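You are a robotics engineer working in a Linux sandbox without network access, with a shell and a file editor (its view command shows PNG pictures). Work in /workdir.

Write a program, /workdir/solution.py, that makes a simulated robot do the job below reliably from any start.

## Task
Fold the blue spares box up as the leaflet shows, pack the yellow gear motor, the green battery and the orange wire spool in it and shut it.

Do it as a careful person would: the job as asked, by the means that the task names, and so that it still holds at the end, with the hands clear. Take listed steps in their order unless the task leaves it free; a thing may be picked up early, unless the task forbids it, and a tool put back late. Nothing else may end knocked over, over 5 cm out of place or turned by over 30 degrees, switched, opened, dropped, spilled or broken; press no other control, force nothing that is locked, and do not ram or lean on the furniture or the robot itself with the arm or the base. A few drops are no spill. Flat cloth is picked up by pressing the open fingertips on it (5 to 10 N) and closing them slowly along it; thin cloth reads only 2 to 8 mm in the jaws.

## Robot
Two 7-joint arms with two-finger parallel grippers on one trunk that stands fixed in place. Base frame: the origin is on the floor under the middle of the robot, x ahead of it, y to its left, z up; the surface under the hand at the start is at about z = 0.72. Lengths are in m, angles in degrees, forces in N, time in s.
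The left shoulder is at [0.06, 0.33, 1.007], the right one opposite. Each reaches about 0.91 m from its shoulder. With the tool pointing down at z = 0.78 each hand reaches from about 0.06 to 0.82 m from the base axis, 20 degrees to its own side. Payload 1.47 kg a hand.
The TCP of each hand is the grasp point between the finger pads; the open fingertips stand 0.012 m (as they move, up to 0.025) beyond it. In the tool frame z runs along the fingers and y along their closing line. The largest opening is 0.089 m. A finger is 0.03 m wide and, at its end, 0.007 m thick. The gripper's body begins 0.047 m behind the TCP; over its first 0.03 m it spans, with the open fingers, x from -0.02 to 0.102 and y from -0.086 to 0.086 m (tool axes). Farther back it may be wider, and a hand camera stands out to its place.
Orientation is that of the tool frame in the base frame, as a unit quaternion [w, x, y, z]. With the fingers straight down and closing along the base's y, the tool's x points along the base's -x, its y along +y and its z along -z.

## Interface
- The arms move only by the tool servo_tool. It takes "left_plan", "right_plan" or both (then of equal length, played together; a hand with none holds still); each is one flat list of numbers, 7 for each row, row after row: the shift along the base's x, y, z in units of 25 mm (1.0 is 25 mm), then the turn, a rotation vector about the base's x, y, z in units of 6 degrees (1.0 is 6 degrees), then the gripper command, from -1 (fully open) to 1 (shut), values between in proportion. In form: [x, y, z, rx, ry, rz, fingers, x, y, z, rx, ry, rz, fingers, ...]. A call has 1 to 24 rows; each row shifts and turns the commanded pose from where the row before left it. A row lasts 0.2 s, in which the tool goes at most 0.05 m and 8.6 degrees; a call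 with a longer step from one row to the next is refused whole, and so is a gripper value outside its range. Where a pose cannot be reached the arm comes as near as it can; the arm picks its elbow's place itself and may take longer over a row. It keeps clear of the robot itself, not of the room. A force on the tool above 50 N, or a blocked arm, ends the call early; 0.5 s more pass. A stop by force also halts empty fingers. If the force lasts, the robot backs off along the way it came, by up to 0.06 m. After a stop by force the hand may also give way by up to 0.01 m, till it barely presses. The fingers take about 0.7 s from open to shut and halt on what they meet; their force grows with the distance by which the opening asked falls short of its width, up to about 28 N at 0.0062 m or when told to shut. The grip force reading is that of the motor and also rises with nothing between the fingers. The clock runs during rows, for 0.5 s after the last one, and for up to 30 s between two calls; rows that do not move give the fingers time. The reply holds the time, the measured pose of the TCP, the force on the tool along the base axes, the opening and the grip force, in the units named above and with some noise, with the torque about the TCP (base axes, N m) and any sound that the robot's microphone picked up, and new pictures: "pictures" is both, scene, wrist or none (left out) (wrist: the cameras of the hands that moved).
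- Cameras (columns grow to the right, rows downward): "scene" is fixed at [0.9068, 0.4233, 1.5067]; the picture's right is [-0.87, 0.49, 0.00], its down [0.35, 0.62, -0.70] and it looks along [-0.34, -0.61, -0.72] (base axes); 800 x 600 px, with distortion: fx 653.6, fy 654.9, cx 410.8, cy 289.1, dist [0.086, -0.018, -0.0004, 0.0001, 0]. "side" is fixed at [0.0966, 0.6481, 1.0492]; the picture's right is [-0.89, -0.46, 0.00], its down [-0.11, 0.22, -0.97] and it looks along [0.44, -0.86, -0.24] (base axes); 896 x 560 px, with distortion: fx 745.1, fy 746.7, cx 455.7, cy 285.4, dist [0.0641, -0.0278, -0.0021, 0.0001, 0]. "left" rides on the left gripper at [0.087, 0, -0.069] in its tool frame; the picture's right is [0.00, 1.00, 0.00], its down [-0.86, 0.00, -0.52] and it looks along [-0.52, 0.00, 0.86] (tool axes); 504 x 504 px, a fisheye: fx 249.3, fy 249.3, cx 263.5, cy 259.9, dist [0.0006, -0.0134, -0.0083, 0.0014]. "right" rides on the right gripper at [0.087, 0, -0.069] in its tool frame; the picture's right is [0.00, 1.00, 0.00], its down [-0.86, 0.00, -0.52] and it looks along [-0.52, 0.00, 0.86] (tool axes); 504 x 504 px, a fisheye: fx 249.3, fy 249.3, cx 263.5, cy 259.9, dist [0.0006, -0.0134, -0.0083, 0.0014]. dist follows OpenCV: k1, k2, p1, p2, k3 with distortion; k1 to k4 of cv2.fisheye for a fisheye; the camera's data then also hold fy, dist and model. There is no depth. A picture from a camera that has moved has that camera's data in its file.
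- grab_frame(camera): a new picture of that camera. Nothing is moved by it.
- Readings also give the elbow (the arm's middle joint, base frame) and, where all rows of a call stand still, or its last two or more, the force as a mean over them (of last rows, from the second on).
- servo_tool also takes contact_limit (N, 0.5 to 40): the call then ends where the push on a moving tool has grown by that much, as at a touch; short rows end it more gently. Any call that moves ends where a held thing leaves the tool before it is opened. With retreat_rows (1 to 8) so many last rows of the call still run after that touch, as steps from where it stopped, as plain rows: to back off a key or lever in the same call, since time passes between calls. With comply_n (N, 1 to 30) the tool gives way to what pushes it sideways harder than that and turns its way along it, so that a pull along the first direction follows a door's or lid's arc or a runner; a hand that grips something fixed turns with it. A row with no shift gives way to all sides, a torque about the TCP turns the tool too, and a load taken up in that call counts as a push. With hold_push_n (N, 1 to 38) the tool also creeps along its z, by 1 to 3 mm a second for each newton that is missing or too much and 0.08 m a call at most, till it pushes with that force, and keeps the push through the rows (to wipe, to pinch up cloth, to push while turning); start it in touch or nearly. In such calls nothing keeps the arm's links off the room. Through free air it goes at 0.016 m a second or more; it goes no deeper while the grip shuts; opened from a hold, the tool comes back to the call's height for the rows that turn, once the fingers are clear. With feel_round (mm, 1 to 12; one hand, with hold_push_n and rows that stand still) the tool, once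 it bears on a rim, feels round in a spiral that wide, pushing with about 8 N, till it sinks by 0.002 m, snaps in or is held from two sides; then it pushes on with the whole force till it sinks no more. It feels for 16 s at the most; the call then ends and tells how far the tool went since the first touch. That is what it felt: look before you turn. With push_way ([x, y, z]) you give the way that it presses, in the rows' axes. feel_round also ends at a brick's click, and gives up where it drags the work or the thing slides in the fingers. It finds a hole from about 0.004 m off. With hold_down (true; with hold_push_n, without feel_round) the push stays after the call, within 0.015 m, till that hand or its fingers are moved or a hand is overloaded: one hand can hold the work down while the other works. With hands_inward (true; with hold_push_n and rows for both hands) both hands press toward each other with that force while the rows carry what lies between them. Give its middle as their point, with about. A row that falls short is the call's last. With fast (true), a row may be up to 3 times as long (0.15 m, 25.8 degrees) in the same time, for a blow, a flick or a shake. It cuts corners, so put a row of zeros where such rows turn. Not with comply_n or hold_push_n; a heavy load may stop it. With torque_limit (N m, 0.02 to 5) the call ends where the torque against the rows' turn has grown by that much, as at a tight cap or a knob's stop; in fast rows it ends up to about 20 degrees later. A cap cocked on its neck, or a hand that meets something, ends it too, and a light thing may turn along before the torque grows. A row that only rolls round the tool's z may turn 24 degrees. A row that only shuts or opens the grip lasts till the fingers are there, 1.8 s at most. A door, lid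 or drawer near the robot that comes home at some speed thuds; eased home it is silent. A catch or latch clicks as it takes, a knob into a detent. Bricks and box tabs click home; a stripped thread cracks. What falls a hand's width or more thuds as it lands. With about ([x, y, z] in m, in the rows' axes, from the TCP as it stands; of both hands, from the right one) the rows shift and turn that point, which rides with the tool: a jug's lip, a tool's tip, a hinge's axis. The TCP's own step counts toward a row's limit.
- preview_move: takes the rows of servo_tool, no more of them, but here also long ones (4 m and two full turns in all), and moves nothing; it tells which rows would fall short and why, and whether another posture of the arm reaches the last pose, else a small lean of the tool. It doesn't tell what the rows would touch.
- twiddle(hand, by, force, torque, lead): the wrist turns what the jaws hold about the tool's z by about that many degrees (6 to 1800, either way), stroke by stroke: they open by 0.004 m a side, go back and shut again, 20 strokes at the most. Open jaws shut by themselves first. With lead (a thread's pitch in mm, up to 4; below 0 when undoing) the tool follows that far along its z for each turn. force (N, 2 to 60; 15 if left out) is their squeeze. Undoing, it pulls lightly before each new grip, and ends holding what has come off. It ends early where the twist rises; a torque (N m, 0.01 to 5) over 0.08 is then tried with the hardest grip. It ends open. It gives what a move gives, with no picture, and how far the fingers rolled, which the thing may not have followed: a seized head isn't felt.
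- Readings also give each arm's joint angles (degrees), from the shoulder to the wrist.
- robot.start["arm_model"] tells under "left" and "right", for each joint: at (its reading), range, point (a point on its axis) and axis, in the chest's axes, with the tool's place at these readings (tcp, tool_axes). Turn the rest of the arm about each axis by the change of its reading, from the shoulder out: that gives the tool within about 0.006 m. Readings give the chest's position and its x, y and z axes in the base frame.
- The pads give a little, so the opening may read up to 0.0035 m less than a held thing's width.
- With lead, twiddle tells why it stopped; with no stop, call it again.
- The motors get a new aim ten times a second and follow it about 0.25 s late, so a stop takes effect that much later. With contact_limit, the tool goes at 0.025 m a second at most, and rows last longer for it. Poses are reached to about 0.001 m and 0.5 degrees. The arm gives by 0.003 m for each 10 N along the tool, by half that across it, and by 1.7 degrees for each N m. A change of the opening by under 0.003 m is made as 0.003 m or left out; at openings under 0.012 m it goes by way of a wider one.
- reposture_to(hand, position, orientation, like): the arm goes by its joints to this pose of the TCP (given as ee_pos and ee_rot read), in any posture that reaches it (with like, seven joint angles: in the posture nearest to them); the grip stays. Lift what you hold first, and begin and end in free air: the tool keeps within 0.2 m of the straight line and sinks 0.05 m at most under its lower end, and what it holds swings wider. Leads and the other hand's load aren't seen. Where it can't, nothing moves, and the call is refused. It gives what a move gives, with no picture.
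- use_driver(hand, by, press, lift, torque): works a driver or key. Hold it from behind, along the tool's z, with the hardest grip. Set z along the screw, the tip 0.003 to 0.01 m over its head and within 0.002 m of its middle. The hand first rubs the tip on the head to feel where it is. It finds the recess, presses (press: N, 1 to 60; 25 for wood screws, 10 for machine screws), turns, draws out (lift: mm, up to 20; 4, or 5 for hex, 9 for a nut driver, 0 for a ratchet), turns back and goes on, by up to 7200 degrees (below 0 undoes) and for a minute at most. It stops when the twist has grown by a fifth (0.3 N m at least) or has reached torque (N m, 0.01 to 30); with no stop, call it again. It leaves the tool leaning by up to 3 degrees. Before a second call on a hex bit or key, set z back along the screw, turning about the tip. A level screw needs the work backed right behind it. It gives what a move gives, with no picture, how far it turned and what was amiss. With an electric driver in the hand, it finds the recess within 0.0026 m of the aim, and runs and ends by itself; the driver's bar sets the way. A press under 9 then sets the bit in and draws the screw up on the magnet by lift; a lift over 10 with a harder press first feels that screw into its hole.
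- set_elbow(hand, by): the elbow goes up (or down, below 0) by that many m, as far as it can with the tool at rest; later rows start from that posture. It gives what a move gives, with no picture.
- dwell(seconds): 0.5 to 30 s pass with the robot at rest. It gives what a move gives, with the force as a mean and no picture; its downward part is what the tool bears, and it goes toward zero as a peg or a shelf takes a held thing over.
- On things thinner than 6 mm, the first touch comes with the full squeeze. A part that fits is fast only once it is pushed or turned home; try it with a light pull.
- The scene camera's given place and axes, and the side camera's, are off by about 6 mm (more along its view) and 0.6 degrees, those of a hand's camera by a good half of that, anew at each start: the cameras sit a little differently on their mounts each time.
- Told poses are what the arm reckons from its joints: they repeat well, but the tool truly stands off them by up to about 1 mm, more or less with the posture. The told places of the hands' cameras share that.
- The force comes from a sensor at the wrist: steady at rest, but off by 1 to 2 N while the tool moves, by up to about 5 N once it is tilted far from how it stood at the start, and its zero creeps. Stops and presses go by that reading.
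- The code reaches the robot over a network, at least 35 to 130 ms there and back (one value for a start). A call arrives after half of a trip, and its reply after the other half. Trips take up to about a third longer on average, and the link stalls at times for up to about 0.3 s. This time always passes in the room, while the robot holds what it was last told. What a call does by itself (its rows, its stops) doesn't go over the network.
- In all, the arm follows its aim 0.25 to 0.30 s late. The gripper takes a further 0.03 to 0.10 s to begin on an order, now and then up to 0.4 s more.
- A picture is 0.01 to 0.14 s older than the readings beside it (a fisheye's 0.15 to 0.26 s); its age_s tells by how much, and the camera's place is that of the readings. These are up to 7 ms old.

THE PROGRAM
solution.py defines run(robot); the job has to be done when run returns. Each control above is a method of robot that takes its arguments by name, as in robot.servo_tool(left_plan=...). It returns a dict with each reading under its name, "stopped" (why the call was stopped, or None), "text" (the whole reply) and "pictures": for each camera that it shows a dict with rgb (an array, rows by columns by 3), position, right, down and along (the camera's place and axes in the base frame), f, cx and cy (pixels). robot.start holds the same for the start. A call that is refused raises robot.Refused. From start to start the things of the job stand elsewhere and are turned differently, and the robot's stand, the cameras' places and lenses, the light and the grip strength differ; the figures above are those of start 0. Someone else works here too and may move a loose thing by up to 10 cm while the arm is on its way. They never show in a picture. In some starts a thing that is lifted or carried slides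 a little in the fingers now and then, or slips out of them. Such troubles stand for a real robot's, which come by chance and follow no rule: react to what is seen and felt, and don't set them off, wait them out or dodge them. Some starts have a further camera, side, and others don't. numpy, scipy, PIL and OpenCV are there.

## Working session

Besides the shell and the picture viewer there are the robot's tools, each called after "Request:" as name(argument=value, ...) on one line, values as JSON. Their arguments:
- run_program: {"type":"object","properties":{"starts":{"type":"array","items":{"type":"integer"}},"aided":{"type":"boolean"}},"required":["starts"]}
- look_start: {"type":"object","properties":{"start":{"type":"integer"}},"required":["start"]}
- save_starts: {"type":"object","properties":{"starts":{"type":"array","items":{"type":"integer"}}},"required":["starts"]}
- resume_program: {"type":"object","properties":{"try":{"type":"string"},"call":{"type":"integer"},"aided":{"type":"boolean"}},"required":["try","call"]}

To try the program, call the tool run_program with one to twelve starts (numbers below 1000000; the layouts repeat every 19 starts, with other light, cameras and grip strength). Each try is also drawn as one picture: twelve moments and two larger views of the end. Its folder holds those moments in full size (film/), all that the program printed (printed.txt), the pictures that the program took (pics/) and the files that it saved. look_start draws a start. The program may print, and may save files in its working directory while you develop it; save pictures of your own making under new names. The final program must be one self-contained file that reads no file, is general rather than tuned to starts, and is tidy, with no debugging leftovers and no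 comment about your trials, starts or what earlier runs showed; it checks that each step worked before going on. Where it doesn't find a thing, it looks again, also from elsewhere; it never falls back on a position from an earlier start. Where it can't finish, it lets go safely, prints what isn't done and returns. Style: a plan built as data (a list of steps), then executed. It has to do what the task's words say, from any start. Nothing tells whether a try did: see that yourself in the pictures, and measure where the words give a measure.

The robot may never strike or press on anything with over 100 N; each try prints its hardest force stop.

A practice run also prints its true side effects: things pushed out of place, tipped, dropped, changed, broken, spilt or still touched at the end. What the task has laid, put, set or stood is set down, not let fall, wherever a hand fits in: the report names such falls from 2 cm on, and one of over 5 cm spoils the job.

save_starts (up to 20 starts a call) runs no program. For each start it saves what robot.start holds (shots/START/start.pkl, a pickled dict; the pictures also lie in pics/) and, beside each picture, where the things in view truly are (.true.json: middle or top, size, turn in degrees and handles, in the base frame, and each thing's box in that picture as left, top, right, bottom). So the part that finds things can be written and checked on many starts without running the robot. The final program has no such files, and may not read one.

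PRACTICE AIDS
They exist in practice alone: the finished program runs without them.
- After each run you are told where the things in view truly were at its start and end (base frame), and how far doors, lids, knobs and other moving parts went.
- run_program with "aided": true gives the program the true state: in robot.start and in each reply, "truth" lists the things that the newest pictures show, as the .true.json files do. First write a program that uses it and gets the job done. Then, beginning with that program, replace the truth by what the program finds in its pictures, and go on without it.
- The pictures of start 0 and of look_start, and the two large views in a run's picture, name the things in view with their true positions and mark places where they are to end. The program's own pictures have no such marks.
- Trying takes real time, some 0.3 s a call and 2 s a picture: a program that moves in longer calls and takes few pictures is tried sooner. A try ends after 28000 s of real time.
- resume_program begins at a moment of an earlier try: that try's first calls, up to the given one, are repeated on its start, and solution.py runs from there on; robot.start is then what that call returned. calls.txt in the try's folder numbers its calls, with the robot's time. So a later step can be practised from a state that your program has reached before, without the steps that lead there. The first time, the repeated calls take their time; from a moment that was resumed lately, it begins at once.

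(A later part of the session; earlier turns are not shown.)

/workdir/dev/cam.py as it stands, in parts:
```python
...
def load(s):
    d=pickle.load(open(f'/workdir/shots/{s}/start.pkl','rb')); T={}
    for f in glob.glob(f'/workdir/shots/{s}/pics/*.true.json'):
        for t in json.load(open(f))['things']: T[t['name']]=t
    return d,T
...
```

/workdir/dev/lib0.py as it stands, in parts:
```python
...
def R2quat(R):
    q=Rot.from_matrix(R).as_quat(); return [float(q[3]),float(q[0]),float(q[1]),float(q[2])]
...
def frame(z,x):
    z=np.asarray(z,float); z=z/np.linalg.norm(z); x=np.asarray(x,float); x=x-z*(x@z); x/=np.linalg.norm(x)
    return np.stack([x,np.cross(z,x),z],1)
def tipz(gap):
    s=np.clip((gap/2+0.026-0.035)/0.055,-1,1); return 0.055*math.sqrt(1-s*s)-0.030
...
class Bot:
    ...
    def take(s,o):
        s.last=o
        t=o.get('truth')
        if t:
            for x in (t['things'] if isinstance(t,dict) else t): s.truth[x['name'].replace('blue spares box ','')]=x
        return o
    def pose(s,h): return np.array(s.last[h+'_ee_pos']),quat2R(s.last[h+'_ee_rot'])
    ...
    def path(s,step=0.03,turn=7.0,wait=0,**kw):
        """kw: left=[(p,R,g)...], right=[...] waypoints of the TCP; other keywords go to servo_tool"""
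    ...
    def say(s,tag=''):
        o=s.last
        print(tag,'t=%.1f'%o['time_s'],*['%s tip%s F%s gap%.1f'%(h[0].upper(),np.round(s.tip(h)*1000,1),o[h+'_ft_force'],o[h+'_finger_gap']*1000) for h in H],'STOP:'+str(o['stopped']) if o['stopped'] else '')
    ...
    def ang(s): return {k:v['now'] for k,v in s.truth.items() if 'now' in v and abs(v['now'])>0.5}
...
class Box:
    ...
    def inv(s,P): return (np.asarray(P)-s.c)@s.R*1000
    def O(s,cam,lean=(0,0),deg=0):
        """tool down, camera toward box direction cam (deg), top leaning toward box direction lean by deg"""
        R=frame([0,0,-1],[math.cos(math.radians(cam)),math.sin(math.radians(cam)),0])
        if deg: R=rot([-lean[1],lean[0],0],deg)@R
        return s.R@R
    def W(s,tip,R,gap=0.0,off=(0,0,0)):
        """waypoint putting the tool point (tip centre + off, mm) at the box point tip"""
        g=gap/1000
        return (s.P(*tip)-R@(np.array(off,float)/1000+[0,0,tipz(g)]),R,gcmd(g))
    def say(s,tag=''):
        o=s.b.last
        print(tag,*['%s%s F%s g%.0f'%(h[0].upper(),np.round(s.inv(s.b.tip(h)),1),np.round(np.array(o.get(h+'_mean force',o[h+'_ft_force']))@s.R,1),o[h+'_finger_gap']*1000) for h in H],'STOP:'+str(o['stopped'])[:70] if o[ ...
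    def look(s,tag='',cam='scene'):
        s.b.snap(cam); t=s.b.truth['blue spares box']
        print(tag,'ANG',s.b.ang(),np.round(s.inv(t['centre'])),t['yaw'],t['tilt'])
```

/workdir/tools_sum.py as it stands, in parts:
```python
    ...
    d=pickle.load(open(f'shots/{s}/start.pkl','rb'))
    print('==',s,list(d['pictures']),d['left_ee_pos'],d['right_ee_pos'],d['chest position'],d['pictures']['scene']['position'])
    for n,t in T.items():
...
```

Request:
run_program(starts=[8], aided=true)

```text
start 8: the program ran to its end; ended at 245 s after 187 calls; force stops 0; side effects: spares is still touched; picture: runs/005_start8/film.png
truly, at the start (base frame, m): blue spares box middle [0.363, 0.038, 0.721], turned -92.0 degrees; yellow gear motor middle [0.534, -0.153, 0.735], turned -176.0 degrees; blue spares box inside top [0.364, 0.038, 0.723], turned -92.0 degrees; green battery middle [0.448, -0.156, 0.733], turned 94.0 degrees; orange wire spool middle [0.361, -0.162, 0.738], turned 94.0 degrees; blue spares box left back ear middle [0.448, 0.137, 0.721], turned to 0.0 degrees (shut 90.0, open 0.0); blue spares box back wall middle [0.445, 0.035, 0.721], turned to -0.0 degrees (shut 90.0, open 0.0); blue spares box left lid wing middle [0.528, 0.124, 0.721], turned to 0.0 degrees (shut 90.0, open 0.0); blue spares box lid middle [0.522, 0.032, 0.721], turned to -0.0 degrees (shut 90.0, open 0.0); blue spares box left side middle [0.367, 0.14, 0.721], turned to 0.0 degrees (shut 90.0, open 0.0); blue spares box lid flap middle [0.594, 0.029, 0.721], turned to 0.0 degrees (shut 90.0, open 0.0); blue spares box right back ear middle [0.441, -0.067, 0.721], turned to 0.0 degrees (shut 90.0, open 0.0); blue spares box right lid wing middle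 [0.521, -0.06, 0.721], turned to 0.0 degrees (shut 90.0, open 0.0); blue spares box left front ear middle [0.283, 0.143, 0.721], turned to -0.0 degrees (shut 90.0, open 0.0); blue spares box front wall middle [0.281, 0.041, 0.721], turned to -0.0 degrees (shut 90.0, open 0.0); blue spares box right side middle [0.359, -0.064, 0.721], turned to 0.0 degrees (shut 90.0, open 0.0)
truly, at the end (base frame, m): blue spares box middle [0.365, 0.042, 0.721], turned -92.0 degrees; yellow gear motor middle [0.534, -0.153, 0.735], turned -176.0 degrees; blue spares box inside top [0.367, 0.041, 0.723], turned -92.0 degrees; green battery middle [0.448, -0.156, 0.733], turned 94.0 degrees; orange wire spool middle [0.361, -0.162, 0.738], turned 94.0 degrees; blue spares box right side middle [0.361, -0.061, 0.722], turned to 0.2 degrees (shut 90.0, open 0.0); blue spares box left side middle [0.369, 0.144, 0.722], turned to -0.0 degrees (shut 90.0, open 0.0); blue spares box right back ear middle [0.442, -0.063, 0.722], turned to 0.1 degrees (shut 90.0, open 0.0); blue spares box right front ear middle [0.277, -0.057, 0.722], turned to 0.0 degrees (shut 90.0, open 0.0); blue spares box left front ear middle [0.285, 0.147, 0.722], turned to 0.0 degrees (shut 90.0, open 0.0); blue spares box left back ear middle [0.45, 0.14, 0.722], turned to 0.1 degrees (shut 90.0, open 0.0); blue spares box back wall middle [0.447, 0.038, 0.721], turned to 0.1 degrees (shut 90.0, open 0.0); blue spares box front wall middle [0.283, 0.045, 0.722], turned to 0.0 degrees (shut 90.0, open 0.0); blue spares box wall top middle [0.259, 0.046, 0.722], turned to -0.0 degrees (shut 90.0, open 0.0); blue spares box inner wall middle [0.235, 0.046, 0.722], turned to -0.0 degrees (shut 90.0, open 0.0); picking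 tray middle [0.446, -0.157, 0.724], turned 94.0 degrees
truly, parts that move: blue spares box left back ear turns from 90 (shut) to 0 (open) degrees: 0 at the start, 0 to 0.1 on the way, 0.1 at the end; blue spares box back wall turns from 90 (shut) to 0 (open) degrees: -0 at the start, -0 to 0.1 on the way, 0.1 at the end; blue spares box left lid wing turns from 90 (shut) to 0 (open) degrees: 0 at the start, 0 to 0 on the way, 0 at the end; blue spares box lid turns from 90 (shut) to 0 (open) degrees: -0 at the start, -0 to -0 on the way, -0 at the end; blue spares box left side turns from 90 (shut) to 0 (open) degrees: 0 at the start, 0 to 0 on the way, -0 at the end; blue spares box lid flap turns from 90 (shut) to 0 (open) degrees: 0 at the start, 0 to 0 on the way, 0 at the end; blue spares box right back ear turns from 90 (shut) to 0 (open) degrees: 0 at the start, 0 to 0.1 on the way, 0.1 at the end; blue spares box right lid wing turns from 90 (shut) to 0 (open) degrees: 0 at the start, 0 to 0 on the way, 0 at the end
[1, 0, 0] [(0, -0.06), (-10, 0.62), (-20, 1.43), (-30, 2.07), (-45, 3.52), (-55, 5.95)]
[0, 1, 0] [(-10, 2.6), (-20, 5.25), (-30, 7.22), (-45, 10.5), (10, 2.73), (20, 5.06), (30, 7.47)]
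 ANG {} [-2.  1.  1.] -92.0 0
back -132.5:-0.1 -132.0:-0.1 -131.3:0.0 -130.7:1.5 -129.9:2.1 -129.0:2.7 -127.8:2.7 -127.4:2.9 -126.2:2.9 -126.3:2.9 -124.8:3.0 -123.9:2.9 -123.7:2.8 -122.5:2.7
 ANG {} [-3.  1.  1.] -92.0 0
narrow -140.9:-0.1 -140.1:2.9 -139.5:2.6 -137.9:3.0 -138.3:2.9 -137.6:3.0 -135.5:2.9 -135.7:2.9 -134.6:2.8 -133.7:2.7 -132.8:2.8 -132.5:2.9 -130.8:2.7 -130.9:3.1
 ANG {} [-3.  2.  1.] -92.0 0
pad -126.3:0.3 -125.2:2.1 -124.9:2.5 -123.5:3.1 -122.7:3.2 -122.0:3.2 -120.4:3.4 -119.9:3.4 -120.9:3.3 -118.9:3.2 -117.9:3.4 -116.4:3.3
 ANG {} [-4.  2.  1.] -92.0 0
```

```bash
cd /workdir
cat > dev/e2.py <<'E'
def run(robot):
    b=Bot(robot); B=Box(b)
    RL=B.O(180,(1,0),1.5); RR=B.O(0,(1,0),20)
    L=lambda x,z:B.W((x,0,z),RL,0,(-15,0,0))
    def pad():
        p,R=b.pose('left'); return np.round(B.inv(p+R@[-0.015,0,tipz(0)]),1)
    Rw=lambda z:B.W((72,0,z),RR,0,(15,0,0))
    b.path(left=[L(-130,60)],right=[Rw(60)])
    b.path(left=[L(-127,6)],right=[Rw(10)])
    b.path(right=[Rw(0)],step=0.002,contact_limit=2); B.say('touch')
    b.path(right=[(None,None,None)],wait=5,hold_push_n=20,hold_down=True,push_way=[0,0,-1]); B.say('press')
    b.path(left=[L(-127,-3)],step=0.002,contact_limit=2); B.say('touch'); print(pad())
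    z=pad()[2]+0.5
    b.path(left=[L(-127,z)],wait=1)
    b.path(left=[L(-115,z)],step=0.001,contact_limit=2); B.say('edge'); print(pad())
    x0=pad()[0]
    r=39.7
    def arc(a,d=1.0):
        a=math.radians(a); return L(x0+r-(r-d)*math.cos(a),z+(r-d)*math.sin(a))
    for a in (0,3,6,10,20,30):
        b.path(left=[arc(a)],step=0.002,wait=3); B.say(f'a{a} {pad()}')
        if a in(6,30): B.look()
    if not b.ang(): return
    b.path(left=[L(-128,z+20)],step=0.004,wait=3); B.look('rel')
E
cat dev/lib0.py dev/e2.py > solution.py
```

```text
(no output)
```

Request:
run_program(starts=[8], aided=true)

```text
start 8: the program ran to its end; ended at 25 s after 15 calls; force stops 0; side effects: spares right side is still touched; picture: runs/006_start8/film.png
truly, at the start (base frame, m): blue spares box middle [0.363, 0.038, 0.721], turned -92.0 degrees; yellow gear motor middle [0.534, -0.153, 0.735], turned -176.0 degrees; blue spares box inside top [0.364, 0.038, 0.723], turned -92.0 degrees; green battery middle [0.448, -0.156, 0.733], turned 94.0 degrees; orange wire spool middle [0.361, -0.162, 0.738], turned 94.0 degrees; blue spares box left back ear middle [0.448, 0.137, 0.721], turned to 0.0 degrees (shut 90.0, open 0.0); blue spares box back wall middle [0.445, 0.035, 0.721], turned to -0.0 degrees (shut 90.0, open 0.0); blue spares box left lid wing middle [0.528, 0.124, 0.721], turned to 0.0 degrees (shut 90.0, open 0.0); blue spares box lid middle [0.522, 0.032, 0.721], turned to -0.0 degrees (shut 90.0, open 0.0); blue spares box left side middle [0.367, 0.14, 0.721], turned to 0.0 degrees (shut 90.0, open 0.0); blue spares box lid flap middle [0.594, 0.029, 0.721], turned to 0.0 degrees (shut 90.0, open 0.0); blue spares box right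 back ear middle [0.441, -0.067, 0.721], turned to 0.0 degrees (shut 90.0, open 0.0); blue spares box right lid wing middle [0.521, -0.06, 0.721], turned to 0.0 degrees (shut 90.0, open 0.0); blue spares box left front ear middle [0.283, 0.143, 0.721], turned to -0.0 degrees (shut 90.0, open 0.0); blue spares box front wall middle [0.281, 0.041, 0.721], turned to -0.0 degrees (shut 90.0, open 0.0); blue spares box right side middle [0.359, -0.064, 0.721], turned to 0.0 degrees (shut 90.0, open 0.0)
truly, at the end (base frame, m): blue spares box middle [0.363, 0.039, 0.721], turned -92.0 degrees; yellow gear motor middle [0.534, -0.153, 0.735], turned -176.0 degrees; blue spares box inside top [0.365, 0.039, 0.723], turned -92.0 degrees; green battery middle [0.448, -0.156, 0.733], turned 94.0 degrees; orange wire spool middle [0.361, -0.162, 0.738], turned 94.0 degrees; blue spares box right side middle [0.359, -0.063, 0.721], turned to 0.1 degrees (shut 90.0, open 0.0); blue spares box right back ear middle [0.441, -0.066, 0.721], turned to 0.1 degrees (shut 90.0, open 0.0); blue spares box right front ear middle [0.276, -0.06, 0.721], turned to 0.0 degrees (shut 90.0, open 0.0); blue spares box back wall middle [0.446, 0.036, 0.722], turned to 0.1 degrees (shut 90.0, open 0.0); blue spares box front wall middle [0.281, 0.042, 0.722], turned to 0.0 degrees (shut 90.0, open 0.0); blue spares box wall top middle [0.257, 0.043, 0.722], turned to -0.0 degrees (shut 90.0, open 0.0); picking tray middle [0.446, -0.157, 0.724], turned 94.0 degrees; blue spares box inner wall middle [0.234, 0.044, 0.722], turned to -0.0 degrees (shut 90.0, open 0.0); blue spares box right lid wing middle [0.521, -0.059, 0.722], turned to -0.0 degrees (shut 90.0, open 0.0); blue spares box left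 side middle [0.367, 0.141, 0.722], turned to -0.0 degrees (shut 90.0, open 0.0); blue spares box lid middle [0.522, 0.033, 0.722], turned to -0.0 degrees (shut 90.0, open 0.0)
truly, parts that move: blue spares box left back ear turns from 90 (shut) to 0 (open) degrees: 0 at the start, 0 to 0 on the way, 0 at the end; blue spares box back wall turns from 90 (shut) to 0 (open) degrees: -0 at the start, -0 to 0.1 on the way, 0.1 at the end; blue spares box left lid wing turns from 90 (shut) to 0 (open) degrees: 0 at the start, 0 to 0 on the way, 0 at the end; blue spares box lid turns from 90 (shut) to 0 (open) degrees: -0 at the start, -0 to -0 on the way, -0 at the end; blue spares box left side turns from 90 (shut) to 0 (open) degrees: 0 at the start, 0 to 0 on the way, -0 at the end; blue spares box lid flap turns from 90 (shut) to 0 (open) degrees: 0 at the start, 0 to 0 on the way, 0 at the end; blue spares box right back ear turns from 90 (shut) to 0 (open) degrees: 0 at the start, 0 to 0.1 on the way, 0.1 at the end; blue spares box right lid wing turns from 90 (shut) to 0 (open) degrees: 0 at the start, 0 to 0 on the way, -0 at the end
touch L[-130.     9.8   68.1] F[ 0.  -0.1  0. ] g0 R[72.9  3.5 47.4] F[-1.2  1.  -0.2] g0 
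press L[-130.     9.8   68.1] F[ 0.1 -0.1 -0.1] g0 R[72.9  3.7 11.5] F[-1.4  1.3 -0.5] g0 
touch L[-129.9    9.2   59.5] F[ 0.  -0.1 -0.1] g0 R[72.5  3.8  7.1] F[ 6.1 -1.3 20.7] g0 
[-115.3   12.7   59. ]
edge L[-118.1   10.   121.3] F[ 0.  -0.1 -0.1] g0 R[72.2  3.9  7.1] F[ 5.3 -0.9 20.4] g0 
[-103.5   13.5  120.8]
a0 [-90.6  13.1 120.9] L[-105.1    9.6  121.4] F[-0.3 -0.  -0.2] g0 R[72.1  3.9  7.1] F[ 5.  -0.9 20.2] g0 
a3 [-89.9  13.2 122.9] L[-104.4    9.7  123.4] F[-0.1  0.  -0.1] g0 R[72.1  3.9  7.2] F[ 4.9 -0.9 20.1] g0 
a6 [-90.4  13.1 125.4] L[-104.9    9.6  125.9] F[-0.3  0.1 -0. ] g0 R[72.   4.   7.2] F[ 4.8 -0.8 20.1] g0 
 ANG {} [-1. -0.  1.] -92.0 0
a10 [-90.2  12.8 127.8] L[-104.8    9.3  128.3] F[-0.1  0.1  0. ] g0 R[72.   4.   7.2] F[ 4.6 -0.8 20.1] g0 
a20 [-88.8  13.6 134. ] L[-103.3   10.   134.5] F[-0.1  0.1  0. ] g0 R[72.   4.   7.3] F[ 4.5 -0.8 20. ] g0 
a30 [-85.9  13.2 140.4] L[-100.4    9.6  140.9] F[-0.   0.1 -0.2] g0 R[71.9  4.   7.3] F[ 4.3 -0.7 20. ] g0 
 ANG {} [-1. -0.  1.] -92.0 0
```

```bash
cd /workdir
cat >> dev/lib0.py <<'E'
SH={'left':np.array([.06,.33]),'right':np.array([.06,-.33])}
def split(R):
    z=R[:,2]; ax=np.cross([0,0,-1],z); n=np.linalg.norm(ax)
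    tv=ax/n*math.atan2(n,-z[2]) if n>1e-9 else np.zeros(3)
    x=Rot.from_rotvec(-tv).apply(R[:,0]); return tv,math.degrees(math.atan2(x[1],x[0]))
def join(tv,az): return Rot.from_rotvec(tv).as_matrix()@frame([0,0,-1],[math.cos(math.radians(az)),math.sin(math.radians(az)),0])
def wrap(a): return (a+180)%360-180
def fly(b,**kw):
    W={}
    for h in H:
        if h not in kw: continue
        p1,R1,g=kw.pop(h); p0,R0=b.cmd[h]; t0,a0=split(R0); t1,a1=split(R1)
        pa=lambda p:math.degrees(math.atan2(p[1]-SH[h][1],p[0]-SH[h][0]))
        j7=b.last[h+'_joint angles'][6]; r0=wrap(a0-pa(p0))
        if abs(r0)>120 and r0*j7<0: r0+=360*np.sign(j7)
        a1=a0+wrap(a1-pa(p1))-r0+pa(p1)-pa(p0)
        W[h]=(p0,p1,t0,t1,a0,a1,g)
    n=max(1,*[max(math.ceil(np.linalg.norm(w[1]-w[0])/0.035),math.ceil((abs(w[5]-w[4])+np.degrees(np.linalg.norm(w[3]-w[2])))/8)) for w in W.values()])
    return b.path(step=0.05,turn=8.5,**{h:[(p0+(p1-p0)*k/n,join(t0+(t1-t0)*k/n,a0+(a1-a0)*k/n),g) for k in range(1,n+1)] for h,(p0,p1,t0,t1,a0,a1,g) in W.items()},**kw)
E
sed -i 's/b.path(left=\[L(-130,60)\],right=\[Rw(60)\])/fly(b,left=L(-200,200),right=B.W((200,0,200),RR)); B.say(str(b.last["left_joint angles"])+str(b.last["right_joint angles"])); fly(b,left=L(-130,60),right=Rw(60)); B.say(str(b.last["left_joint angles"])+str(b.last["right_joint angles"]))/' dev/e2.py
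sed -i 's/B.W((72,0,z)/B.W((68,0,z)/' dev/e2.py
cat dev/lib0.py dev/e2.py > solution.py
```

```text
(no output)
```

Request:
run_program(starts=[8], aided=true)

```text
start 8: the program ran to its end; ended at 31 s after 18 calls; force stops 0; side effects: spares is still touched; picture: runs/007_start8/film.png
truly, at the start (base frame, m): blue spares box middle [0.363, 0.038, 0.721], turned -92.0 degrees; yellow gear motor middle [0.534, -0.153, 0.735], turned -176.0 degrees; blue spares box inside top [0.364, 0.038, 0.723], turned -92.0 degrees; green battery middle [0.448, -0.156, 0.733], turned 94.0 degrees; orange wire spool middle [0.361, -0.162, 0.738], turned 94.0 degrees; blue spares box left back ear middle [0.448, 0.137, 0.721], turned to 0.0 degrees (shut 90.0, open 0.0); blue spares box back wall middle [0.445, 0.035, 0.721], turned to -0.0 degrees (shut 90.0, open 0.0); blue spares box left lid wing middle [0.528, 0.124, 0.721], turned to 0.0 degrees (shut 90.0, open 0.0); blue spares box lid middle [0.522, 0.032, 0.721], turned to -0.0 degrees (shut 90.0, open 0.0); blue spares box left side middle [0.367, 0.14, 0.721], turned to 0.0 degrees (shut 90.0, open 0.0); blue spares box lid flap middle [0.594, 0.029, 0.721], turned to 0.0 degrees (shut 90.0, open 0.0); blue spares box right back ear middle [0.441, -0.067, 0.721], turned to 0.0 degrees (shut 90.0, open 0.0); blue spares box right lid wing middle [0.521, -0.06, 0.721], turned to 0.0 degrees (shut 90.0, open 0.0); blue spares box left front ear middle [0.283, 0.143, 0.721], turned to -0.0 degrees (shut 90.0, open 0.0); blue spares box front wall middle [0.281, 0.041, 0.721], turned to -0.0 degrees (shut 90.0, open 0.0); blue spares box right side middle [0.359, -0.064, 0.721],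 turned to 0.0 degrees (shut 90.0, open 0.0)
truly, at the end (base frame, m): blue spares box middle [0.363, 0.039, 0.721], turned -92.0 degrees; yellow gear motor middle [0.534, -0.153, 0.735], turned -176.0 degrees; blue spares box inside top [0.365, 0.039, 0.723], turned -92.0 degrees; green battery middle [0.448, -0.156, 0.733], turned 94.0 degrees; orange wire spool middle [0.361, -0.162, 0.738], turned 94.0 degrees; blue spares box right side middle [0.359, -0.064, 0.721], turned to 0.1 degrees (shut 90.0, open 0.0); blue spares box left side middle [0.367, 0.141, 0.722], turned to 1.1 degrees (shut 90.0, open 0.0); blue spares box right back ear middle [0.441, -0.066, 0.722], turned to 0.1 degrees (shut 90.0, open 0.0); blue spares box right front ear middle [0.275, -0.06, 0.722], turned to 0.0 degrees (shut 90.0, open 0.0); blue spares box left back ear middle [0.448, 0.137, 0.722], turned to 0.0 degrees (shut 90.0, open 0.0); blue spares box left front ear middle [0.283, 0.144, 0.722], turned to -0.0 degrees (shut 90.0, open 0.0); blue spares box back wall middle [0.445, 0.036, 0.721], turned to 0.1 degrees (shut 90.0, open 0.0); blue spares box front wall middle [0.281, 0.042, 0.722], turned to 0.0 degrees (shut 90.0, open 0.0); blue spares box wall top middle [0.257, 0.042, 0.722], turned to -0.0 degrees (shut 90.0, open 0.0); blue spares box inner wall middle [0.233, 0.043, 0.722], turned to -0.0 degrees (shut 90.0, open 0.0); picking tray middle [0.446, -0.157, 0.724], turned 94.0 degrees
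truly, parts that move: blue spares box left back ear turns from 90 (shut) to 0 (open) degrees: 0 at the start, 0 to 0 on the way, 0 at the end; blue spares box back wall turns from 90 (shut) to 0 (open) degrees: -0 at the start, -0 to 0.1 on the way, 0.1 at the end; blue spares box left lid wing turns from 90 (shut) to 0 (open) degrees: 0 at the start, 0 to 0 on the way, 0 at the end; blue spares box lid turns from 90 (shut) to 0 (open) degrees: -0 at the start, -0 to -0 on the way, -0 at the end; blue spares box left side turns from 90 (shut) to 0 (open) degrees: 0 at the start, 0 to 3.9 on the way, 1.1 at the end; blue spares box lid flap turns from 90 (shut) to 0 (open) degrees: 0 at the start, 0 to 0 on the way, 0 at the end; blue spares box right back ear turns from 90 (shut) to 0 (open) degrees: 0 at the start, 0 to 0.1 on the way, 0.1 at the end; blue spares box right lid wing turns from 90 (shut) to 0 (open) degrees: 0 at the start, 0 to 0 on the way, 0 at the end
[11.5, -17.5, 11.1, 135.4, 2.8, 62.1, -6.6][93.5, -65.0, -54.9, 138.4, -42.2, 81.4, -170.1] L[-146.5   38.9  216.9] F[ 0.4 -0.4 -0.1] g0 R[228.6  19.5 248.5] F[-2.6  1.2  0.7] g0 STOP:stopped in row 21 (right hand): the arm was blocked; the commanded pos
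[11.5, -17.5, 11.0, 135.3, 2.8, 62.2, -6.6][90.2, -61.1, -54.1, 138.9, -39.0, 78.1, -173.4] L[-146.4   38.8  217.1] F[-0.1 -0.   0. ] g0 R[227.6  19.4 249.2] F[-0.5  0.7 -0.2] g0 STOP:stopped in row 1 (right hand): the arm was blocked; the commanded pose
touch L[-141.6   -0.2    6.1] F[ 0.   0.  -0.2] g0 R[55.4  1.8  9.5] F[-1.2  1.1 -0.1] g0 
press L[-141.5   -0.5    6.3] F[ 0.  -0.  -0.1] g0 R[55.1  1.8  7.5] F[ 3.1 -0.1 17. ] g0 
touch L[-141.1   -1.1    0.3] F[-0.4 -0.5  1. ] g0 R[55.1  1.8  7.5] F[ 3.5 -0.3 21. ] g0 STOP:stopped in row 5 (left hand): the force on the tool changed by as much
[-126.1   -1.1   -0. ]
edge L[-137.8    0.6    0.9] F[-1.   0.1 -0.2] g0 R[55.   1.8  7.5] F[ 3.3 -0.1 21. ] g0 STOP:stopped in row 7 (left hand): the force on the tool changed by as much
[-122.8    0.6    0.6]
a0 [-122.8    0.5    0.7] L[-137.8    0.4    1.2] F[-2.6  1.1 -0.2] g0 R[55.   1.8  7.5] F[ 3.5 -0.2 21. ] g0 
a3 [-122.6    0.1    2. ] L[-137.6    0.     2.5] F[-3.1  0.8 -0.3] g0 R[55.   1.8  7.5] F[ 3.5 -0.2 21. ] g0 
a6 [-122.5   -0.1    3.8] L[-137.5   -0.2    4.3] F[-3.3  0.4 -1. ] g0 R[55.   1.8  7.5] F[ 3.5 -0.2 21. ] g0 
 ANG {'left side': 3.9} [0. 0. 1.] -92.0 0
a10 [-121.3    0.8    6.6] L[-136.3    0.8    7.1] F[-0.1  0.  -0.2] g0 R[54.9  1.8  7.5] F[ 3.3 -0.2 20.9] g0 
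a20 [-119.5    0.4   12.8] L[-134.5    0.4   13.3] F[-0.1 -0.1 -0.1] g0 R[54.9  1.8  7.5] F[ 3.1 -0.1 20.8] g0 
a30 [-117.2    0.5   18.8] L[-132.2    0.5   19.3] F[-0.1  0.  -0.3] g0 R[54.9  1.9  7.5] F[ 3.  -0.1 20.8] g0 
 ANG {'left side': 1.1} [-1. -0.  1.] -92.0 0
rel ANG {'left side': 1.1} [-1. -0.  1.] -92.0 0
```

```bash
cd /workdir
cat >> dev/lib0.py <<'E'
class Arm:
    def __init__(s,start,h):
        m=start['arm_model'][h]; s.h=h; s.q0=np.array(m['at']); s.lim=np.array(m['range'])
        A=np.array(start['chest axes']).T; c=np.array(start['chest position'])
        s.pts=np.array(m['point'])@A.T+c; s.ax=np.array(m['axis'])@A.T; s.ax/=np.linalg.norm(s.ax,axis=1)[:,None]
        s.p0=A@m['tcp']+c; s.R0=A@Rot.from_matrix(np.array(m['tool_axes']).T).as_matrix()
    def fk(s,q):
        R=np.eye(3); t=np.zeros(3); P=[]; A=[]
        for c,Q,a in zip(s.pts,Rot.from_rotvec(s.ax*np.radians(q-s.q0)[:,None]).as_matrix(),s.ax):
            P.append(R@c+t); A.append(R@a); t=t+R@(c-Q@c); R=R@Q
        return R@s.p0+t,R@s.R0,np.array(P),np.array(A)
    def seed(s,p,R):
        pa=math.degrees(math.atan2(p[1]-SH[s.h][1],p[0]-SH[s.h][0]))
        return np.array([pa*np.sign(s.ax[0][2]),20 if s.h=='left' else 20,0,100,0,60,wrap(split(R)[1]-pa)],float)
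    def ik(s,p,R,q=None,pull=0.3):
        q=s.seed(p,R) if q is None else np.array(q,float)
        for it in range(80):
            pp,RR,P,A=s.fk(q); e=np.r_[p-pp,0.3*Rot.from_matrix(R@RR.T).as_rotvec()]
            J=np.r_[np.cross(A,pp-P).T,0.3*A.T]; Ji=J.T@np.linalg.inv(J@J.T+2e-4*np.eye(6))
            g=np.zeros(7); g[2]=-math.radians(q[2])*pull*(it<60)
            d=np.degrees(Ji@e+(np.eye(7)-Ji@J)@g); d*=min(1,20/(abs(d).max()+1e-9))
            q=np.clip(q+d,s.lim[:,0]+3,s.lim[:,1]-3)
            if abs(d).max()<0.02: break
        return q,np.linalg.norm(e)
def goto(b,h,W):
    if not hasattr(b,'arm'): b.arm={k:Arm(b.r.start if 'arm_model' in b.r.start else MODEL,k) for k in H}
    p,R,g=W; q,e=b.arm[h].ik(p,R)
    if e>0.002: print('IK err',h,e,np.round(q))
    o=b.take(b.r.reposture_to(hand=h,position=[float(v) for v in p],orientation=R2quat(R),like=[float(v) for v in q])); b.cmd[h]=(p,R)
    if o['stopped'] or np.abs(q-o[h+'_joint angles']).max()>15: print('goto',h,o['stopped'],np.round(q),o[h+'_joint angles'])
    return o
E
python3 - <<'E'
import pickle
d=pickle.load(open('/workdir/shots/0/start.pkl','rb'))
open('/workdir/dev/lib0.py','a').write('MODEL='+repr({k:d[k] for k in ('arm_model','chest axes','chest position')})+'\n')
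exec(open('/workdir/dev/lib0.py').read())
for s in (0,8):
  d=pickle.load(open(f'/workdir/shots/{s}/start.pkl','rb'))
  for h in H:
    a=Arm(d,h); print(h,a.q0,a.ax[0])
    for p in ([.4,.1,.76],[.5,-.1,.76],[.35,.28,.76]):
      for az in (0,90):
        R=join(np.zeros(3),az); q,e=a.ik(np.array(p),R); print(p,az,np.round(a.seed(np.array(p),R)),np.round(q),round(e,4),np.round(a.fk(q)[2][3],2))
E
```

```text
left [   5.89   13.49   17.26  102.58   -4.4    64.55 -155.39] [ 0.  0. -1.]
[0.4, 0.1, 0.76] 0 [ 34.  20.   0. 100.   0.  60.  34.] [ 34.  13.   0. 141.   0.  26.  34.] 0.0 [0.16 0.27 1.28]
[0.4, 0.1, 0.76] 90 [ 34.  20.   0. 100.   0.  60. 124.] [ 34.  13.   0. 141.   0.  26. 124.] 0.0 [0.16 0.27 1.28]
[0.5, -0.1, 0.76] 0 [ 44.  20.   0. 100.   0.  60.  44.] [44. 43.  0. 91.  0. 47. 44.] 0.0 [0.23 0.16 1.19]
[0.5, -0.1, 0.76] 90 [ 44.  20.   0. 100.   0.  60. 134.] [ 44.  43.   0.  91.   0.  46. 134.] 0.0 [0.23 0.16 1.19]
[0.35, 0.28, 0.76] 0 [ 10.  20.   0. 100.   0.  60.  10.] [ 10.  -4.   0. 165.   0.  20.  10.] 0.0 [0.09 0.32 1.3 ]
[0.35, 0.28, 0.76] 90 [ 10.  20.   0. 100.   0.  60. 100.] [ 10.  -4.   0. 165.   0.  20. 100.] 0.0 [0.09 0.32 1.3 ]
right [-59.78 -37.49  46.32 130.43  26.65  78.76 154.35] [0. 0. 1.]
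[0.4, 0.1, 0.76] 0 [ 52.  20.   0. 100.   0.  60. -52.] [ 52.  32.  -0. 110.   0.  38.  52.] 0.0 [ 0.18 -0.17  1.23]
[0.4, 0.1, 0.76] 90 [ 52.  20.   0. 100.   0.  60.  38.] [ 51.  32.   0. 110.  -0.  38. -38.] 0.0 [ 0.18 -0.17  1.23]
[0.5, -0.1, 0.76] 0 [ 28.  20.   0. 100.   0.  60. -28.] [ 28.  24.  -0. 123.   0.  33.  28.] 0.0 [ 0.21 -0.25  1.25]
[0.5, -0.1, 0.76] 90 [ 28.  20.   0. 100.   0.  60.  62.] [ 27.  24.   0. 123.  -0.  33. -62.] 0.0 [ 0.21 -0.25  1.25]
[0.35, 0.28, 0.76] 0 [ 65.  20.   0. 100.   0.  60. -65.] [65. 55. -0. 68.  0. 57. 65.] 0.0 [ 0.18 -0.09  1.13]
[0.35, 0.28, 0.76] 90 [ 65.  20.   0. 100.   0.  60.  25.] [ 64.  55.   0.  68.  -0.  57. -25.] 0.0 [ 0.18 -0.09  1.13]
left [  26.4    -2.65    4.49  117.34    0.23   65.28 -149.18] [ 0.  0. -1.]
[0.4, 0.1, 0.76] 0 [ 34.  20.   0. 100.   0.  60.  34.] [ 34.  13.   0. 142.   0.  26.  34.] 0.0 [0.16 0.27 1.28]
[0.4, 0.1, 0.76] 90 [ 34.  20.   0. 100.   0.  60. 124.] [ 34.  13.   0. 142.   0.  26. 124.] 0.0 [0.16 0.27 1.28]
[0.5, -0.1, 0.76] 0 [ 44.  20.   0. 100.   0.  60.  44.] [44. 43.  0. 91. -0. 46. 44.] 0.0 [0.23 0.16 1.19]
[0.5, -0.1, 0.76] 90 [ 44.  20.   0. 100.   0.  60. 134.] [ 44.  43.   0.  91.  -0.  46. 134.] 0.0 [0.23 0.16 1.19]
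[0.35, 0.28, 0.76] 0 [ 10.  20.   0. 100.   0.  60.  10.] [ 10.  -4.  -0. 165.   0.  20.  10.] 0.0 [0.09 0.32 1.3 ]
[0.35, 0.28, 0.76] 90 [ 10.  20.   0. 100.   0.  60. 100.] [ 10.  -4.   0. 165.   0.  20. 100.] 0.0 [0.09 0.32 1.3 ]
right [  76.34  -38.31  -44.15  124.66  -25.71   85.37 -138.77] [0. 0. 1.]
[0.4, 0.1, 0.76] 0 [ 52.  20.   0. 100.   0.  60. -52.] [ 52.  32.  -0. 110.   0.  38.  52.] 0.0 [ 0.18 -0.17  1.23]
[0.4, 0.1, 0.76] 90 [ 52.  20.   0. 100.   0.  60.  38.] [ 51.  32.   0. 110.  -0.  38. -38.] 0.0 [ 0.18 -0.17  1.23]
[0.5, -0.1, 0.76] 0 [ 28.  20.   0. 100.   0.  60. -28.] [ 28.  24.  -0. 123.   0.  33.  28.] 0.0 [ 0.21 -0.25  1.25]
[0.5, -0.1, 0.76] 90 [ 28.  20.   0. 100.   0.  60.  62.] [ 27.  24.   0. 123.  -0.  33. -62.] 0.0 [ 0.21 -0.25  1.25]
[0.35, 0.28, 0.76] 0 [ 65.  20.   0. 100.   0.  60. -65.] [65. 55. -0. 68.  0. 57. 65.] 0.0 [ 0.18 -0.09  1.13]
[0.35, 0.28, 0.76] 90 [ 65.  20.   0. 100.   0.  60.  25.] [ 64.  55.   0.  68.  -0.  57. -25.] 0.0 [ 0.18 -0.09  1.13]
```

```bash
cd /workdir; sed -i "s/j7=b.last\[h+'_joint angles'\]\[6\];/j7=b.last[h+'_joint angles'][6]*(1 if h=='left' else -1);/; s/wrap(split(R)\[1\]-pa)\],float)/-np.sign(s.ax[0][2])*wrap(split(R)[1]-pa)],float)/" dev/lib0.py
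cat > dev/e2.py <<'E'
def run(robot):
    b=Bot(robot); B=Box(b)
    RL=B.O(180,(1,0),1.5); RR=B.O(0,(1,0),20)
    L=lambda x,z:B.W((x,0,z),RL,0,(-15,0,0))
    def pad():
        p,R=b.pose('left'); return np.round(B.inv(p+R@[-0.015,0,tipz(0)]),1)
    Rw=lambda z:B.W((70,0,z),RR,0,(15,0,0))
    goto(b,'left',L(-170,180)); goto(b,'right',B.W((150,0,180),RR))
    b.path(left=[L(-130,60)],right=[Rw(60)]); B.say(str(b.last["left_joint angles"])+str(b.last["right_joint angles"]))
    b.path(left=[L(-127,6)],right=[Rw(10)])
    b.path(right=[Rw(0)],step=0.002,contact_limit=2)
    b.path(right=[(None,None,None)],wait=5,hold_push_n=20,hold_down=True,push_way=[0,0,-1]); B.say('press')
    b.path(left=[L(-127,-3)],step=0.002,contact_limit=2)
    z=pad()[2]+0.3
    b.path(left=[L(-127,z)],wait=1)
    b.path(left=[L(-115,z)],step=0.001,contact_limit=2); B.say('edge'); print(pad())
    x0=pad()[0]
    r=39.7
    def arc(a,d=2.5):
        a=math.radians(a); return L(x0+r-(r-d)*math.cos(a),z+(r-d)*math.sin(a))
    for a in (0,3,6,10,20,30):
        b.path(left=[arc(a)],step=0.002,wait=3); B.say(f'a{a} {pad()}')
        if a in(6,30): B.look()
    if b.ang().get('left side',0)<15: return
    b.path(left=[L(-128,z+20)],step=0.004,wait=3); B.look('rel')
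    b.path(left=[L(-128,z+2)],step=0.01)
    b.path(left=[L(-112,z+3)],step=0.004,wait=2); B.say(); B.look()
    def face(a,rho=28):
        a=math.radians(a); u=np.array([-math.cos(a),math.sin(a)]); n=np.array([-math.sin(a),-math.cos(a)])
        q=np.array([-81.5,1.5])+rho*u+1.5*n
        return L(q[0],q[1])
    for a in (100,115,130,145):
        b.path(left=[face(k) for k in range(70,a+1,5)],wait=3); B.say(f'f{a}'); B.look()
        b.path(left=[face(k) for k in range(a,69,-5)]+[L(-125,20)],wait=3); B.look('rel')
    robot.dwell(seconds=10); B.look('10s')
    robot.dwell(seconds=30); B.look('40s')
E
cat dev/lib0.py dev/e2.py > solution.py
```

```text
(no output)
```

Request:
run_program(starts=[8], aided=true)

```text
start 8: the program ran to its end; ended at 32 s after 17 calls; force stops 0; side effects: spares is still touched; picture: runs/008_start8/film.png
truly, at the start (base frame, m): blue spares box middle [0.363, 0.038, 0.721], turned -92.0 degrees; yellow gear motor middle [0.534, -0.153, 0.735], turned -176.0 degrees; blue spares box inside top [0.364, 0.038, 0.723], turned -92.0 degrees; green battery middle [0.448, -0.156, 0.733], turned 94.0 degrees; orange wire spool middle [0.361, -0.162, 0.738], turned 94.0 degrees; blue spares box left back ear middle [0.448, 0.137, 0.721], turned to 0.0 degrees (shut 90.0, open 0.0); blue spares box back wall middle [0.445, 0.035, 0.721], turned to -0.0 degrees (shut 90.0, open 0.0); blue spares box left lid wing middle [0.528, 0.124, 0.721], turned to 0.0 degrees (shut 90.0, open 0.0); blue spares box lid middle [0.522, 0.032, 0.721], turned to -0.0 degrees (shut 90.0, open 0.0); blue spares box left side middle [0.367, 0.14, 0.721], turned to 0.0 degrees (shut 90.0, open 0.0); blue spares box lid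 flap middle [0.594, 0.029, 0.721], turned to 0.0 degrees (shut 90.0, open 0.0); blue spares box right back ear middle [0.441, -0.067, 0.721], turned to 0.0 degrees (shut 90.0, open 0.0); blue spares box right lid wing middle [0.521, -0.06, 0.721], turned to 0.0 degrees (shut 90.0, open 0.0); blue spares box left front ear middle [0.283, 0.143, 0.721], turned to -0.0 degrees (shut 90.0, open 0.0); blue spares box front wall middle [0.281, 0.041, 0.721], turned to -0.0 degrees (shut 90.0, open 0.0); blue spares box right side middle [0.359, -0.064, 0.721], turned to 0.0 degrees (shut 90.0, open 0.0)
truly, at the end (base frame, m): blue spares box middle [0.363, 0.039, 0.721], turned -92.0 degrees; yellow gear motor middle [0.534, -0.153, 0.735], turned -176.0 degrees; blue spares box inside top [0.365, 0.039, 0.723], turned -92.0 degrees; green battery middle [0.448, -0.156, 0.733], turned 94.0 degrees; orange wire spool middle [0.361, -0.162, 0.738], turned 94.0 degrees; blue spares box right side middle [0.36, -0.064, 0.722], turned to 0.2 degrees (shut 90.0, open 0.0); blue spares box left side middle [0.367, 0.141, 0.722], turned to 1.0 degrees (shut 90.0, open 0.0); blue spares box right back ear middle [0.441, -0.066, 0.722], turned to 0.1 degrees (shut 90.0, open 0.0); blue spares box left back ear middle [0.448, 0.137, 0.722], turned to 0.0 degrees (shut 90.0, open 0.0); blue spares box right front ear middle [0.276, -0.06, 0.722], turned to 0.0 degrees (shut 90.0, open 0.0); blue spares box left front ear middle [0.283, 0.143, 0.722], turned to -0.0 degrees (shut 90.0, open 0.0); blue spares box back wall middle [0.446, 0.036, 0.721], turned to 0.1 degrees (shut 90.0, open 0.0); blue spares box front wall middle [0.281, 0.042, 0.722], turned to 0.0 degrees (shut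 90.0, open 0.0); blue spares box wall top middle [0.257, 0.042, 0.722], turned to -0.0 degrees (shut 90.0, open 0.0); blue spares box inner wall middle [0.234, 0.043, 0.722], turned to -0.0 degrees (shut 90.0, open 0.0); picking tray middle [0.446, -0.157, 0.724], turned 94.0 degrees
truly, parts that move: blue spares box left back ear turns from 90 (shut) to 0 (open) degrees: 0 at the start, 0 to 0 on the way, 0 at the end; blue spares box back wall turns from 90 (shut) to 0 (open) degrees: -0 at the start, -0 to 0.1 on the way, 0.1 at the end; blue spares box left lid wing turns from 90 (shut) to 0 (open) degrees: 0 at the start, 0 to 0 on the way, 0 at the end; blue spares box lid turns from 90 (shut) to 0 (open) degrees: -0 at the start, -0 to -0 on the way, -0 at the end; blue spares box left side turns from 90 (shut) to 0 (open) degrees: 0 at the start, 0 to 4.3 on the way, 1 at the end; blue spares box lid flap turns from 90 (shut) to 0 (open) degrees: 0 at the start, 0 to 0 on the way, 0 at the end; blue spares box right back ear turns from 90 (shut) to 0 (open) degrees: 0 at the start, 0 to 0.1 on the way, 0.1 at the end; blue spares box right lid wing turns from 90 (shut) to 0 (open) degrees: 0 at the start, 0 to 0 on the way, 0 at the end
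[18.9, -5.8, 7.5, 154.2, -1.1, 32.2, 115.2][35.7, 3.7, 8.2, 146.7, 41.8, 20.0, 97.3] L[-144.9   -0.4   60.5] F[ 0.  -0.1  0. ] g0 R[55.9 -0.3 65.2] F[-1.3  1.2  0. ] g0 
press L[-142.1   -0.3    6.4] F[-0.  -0.1  0. ] g0 R[56.2  0.6  7.3] F[ 3.6 -2.9 18. ] g0 
edge L[-138.5    0.4    0.4] F[-0.2  0.1  0.1] g0 R[56.   0.8  7.3] F[ 3.7 -3.1 20.1] g0 STOP:stopped in row 6 (left hand): the force on the tool changed by as much
[-123.5    0.3    0.1]
a0 [-122.7    0.5    0.3] L[-137.7    0.5    0.8] F[-3.4  0.3  0.5] g0 R[56.   0.8  7.3] F[ 3.7 -3.1 20.2] g0 
a3 [-122.7    0.4    1.9] L[-137.7    0.4    2.4] F[-2.7  0.5 -0.8] g0 R[56.   0.9  7.3] F[ 3.7 -3.1 20.2] g0 
a6 [-122.5    0.3    3.4] L[-137.4    0.2    3.9] F[-4.3  1.4 -1.2] g0 R[56.   0.9  7.3] F[ 3.8 -3.1 20.2] g0 
 ANG {'left side': 4.3} [0. 0. 2.] -92.0 0
a10 [-120.4   -0.2    6.4] L[-135.4   -0.2    6.9] F[-0.1 -0.  -0.2] g0 R[55.9  0.9  7.3] F[ 3.5 -2.9 20. ] g0 
a20 [-118.9   -0.    13.2] L[-133.9   -0.1   13.7] F[-0.1 -0.  -0.2] g0 R[55.8  1.   7.3] F[ 3.4 -2.7 19.8] g0 
a30 [-116.1    0.3   18.6] L[-131.1    0.2   19.1] F[-0.1 -0.1  0. ] g0 R[55.8  1.2  7.3] F[ 3.3 -2.6 19.8] g0 
 ANG {'left side': 1.0} [-1. -0.  1.] -92.0 0
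```

```bash
cd /workdir; sed -i 's/hold_push_n=20/hold_push_n=30/; s/d=2.5/d=6.0/; s/for a in (0,3,6,10,20,30):/for a in (0,2,4,6,8,10,13,16,20,25,30):/; s/if a in(6,30)/if a in(8,16,30)/' dev/e2.py
cat dev/lib0.py dev/e2.py > solution.py
```

```text
(no output)
```

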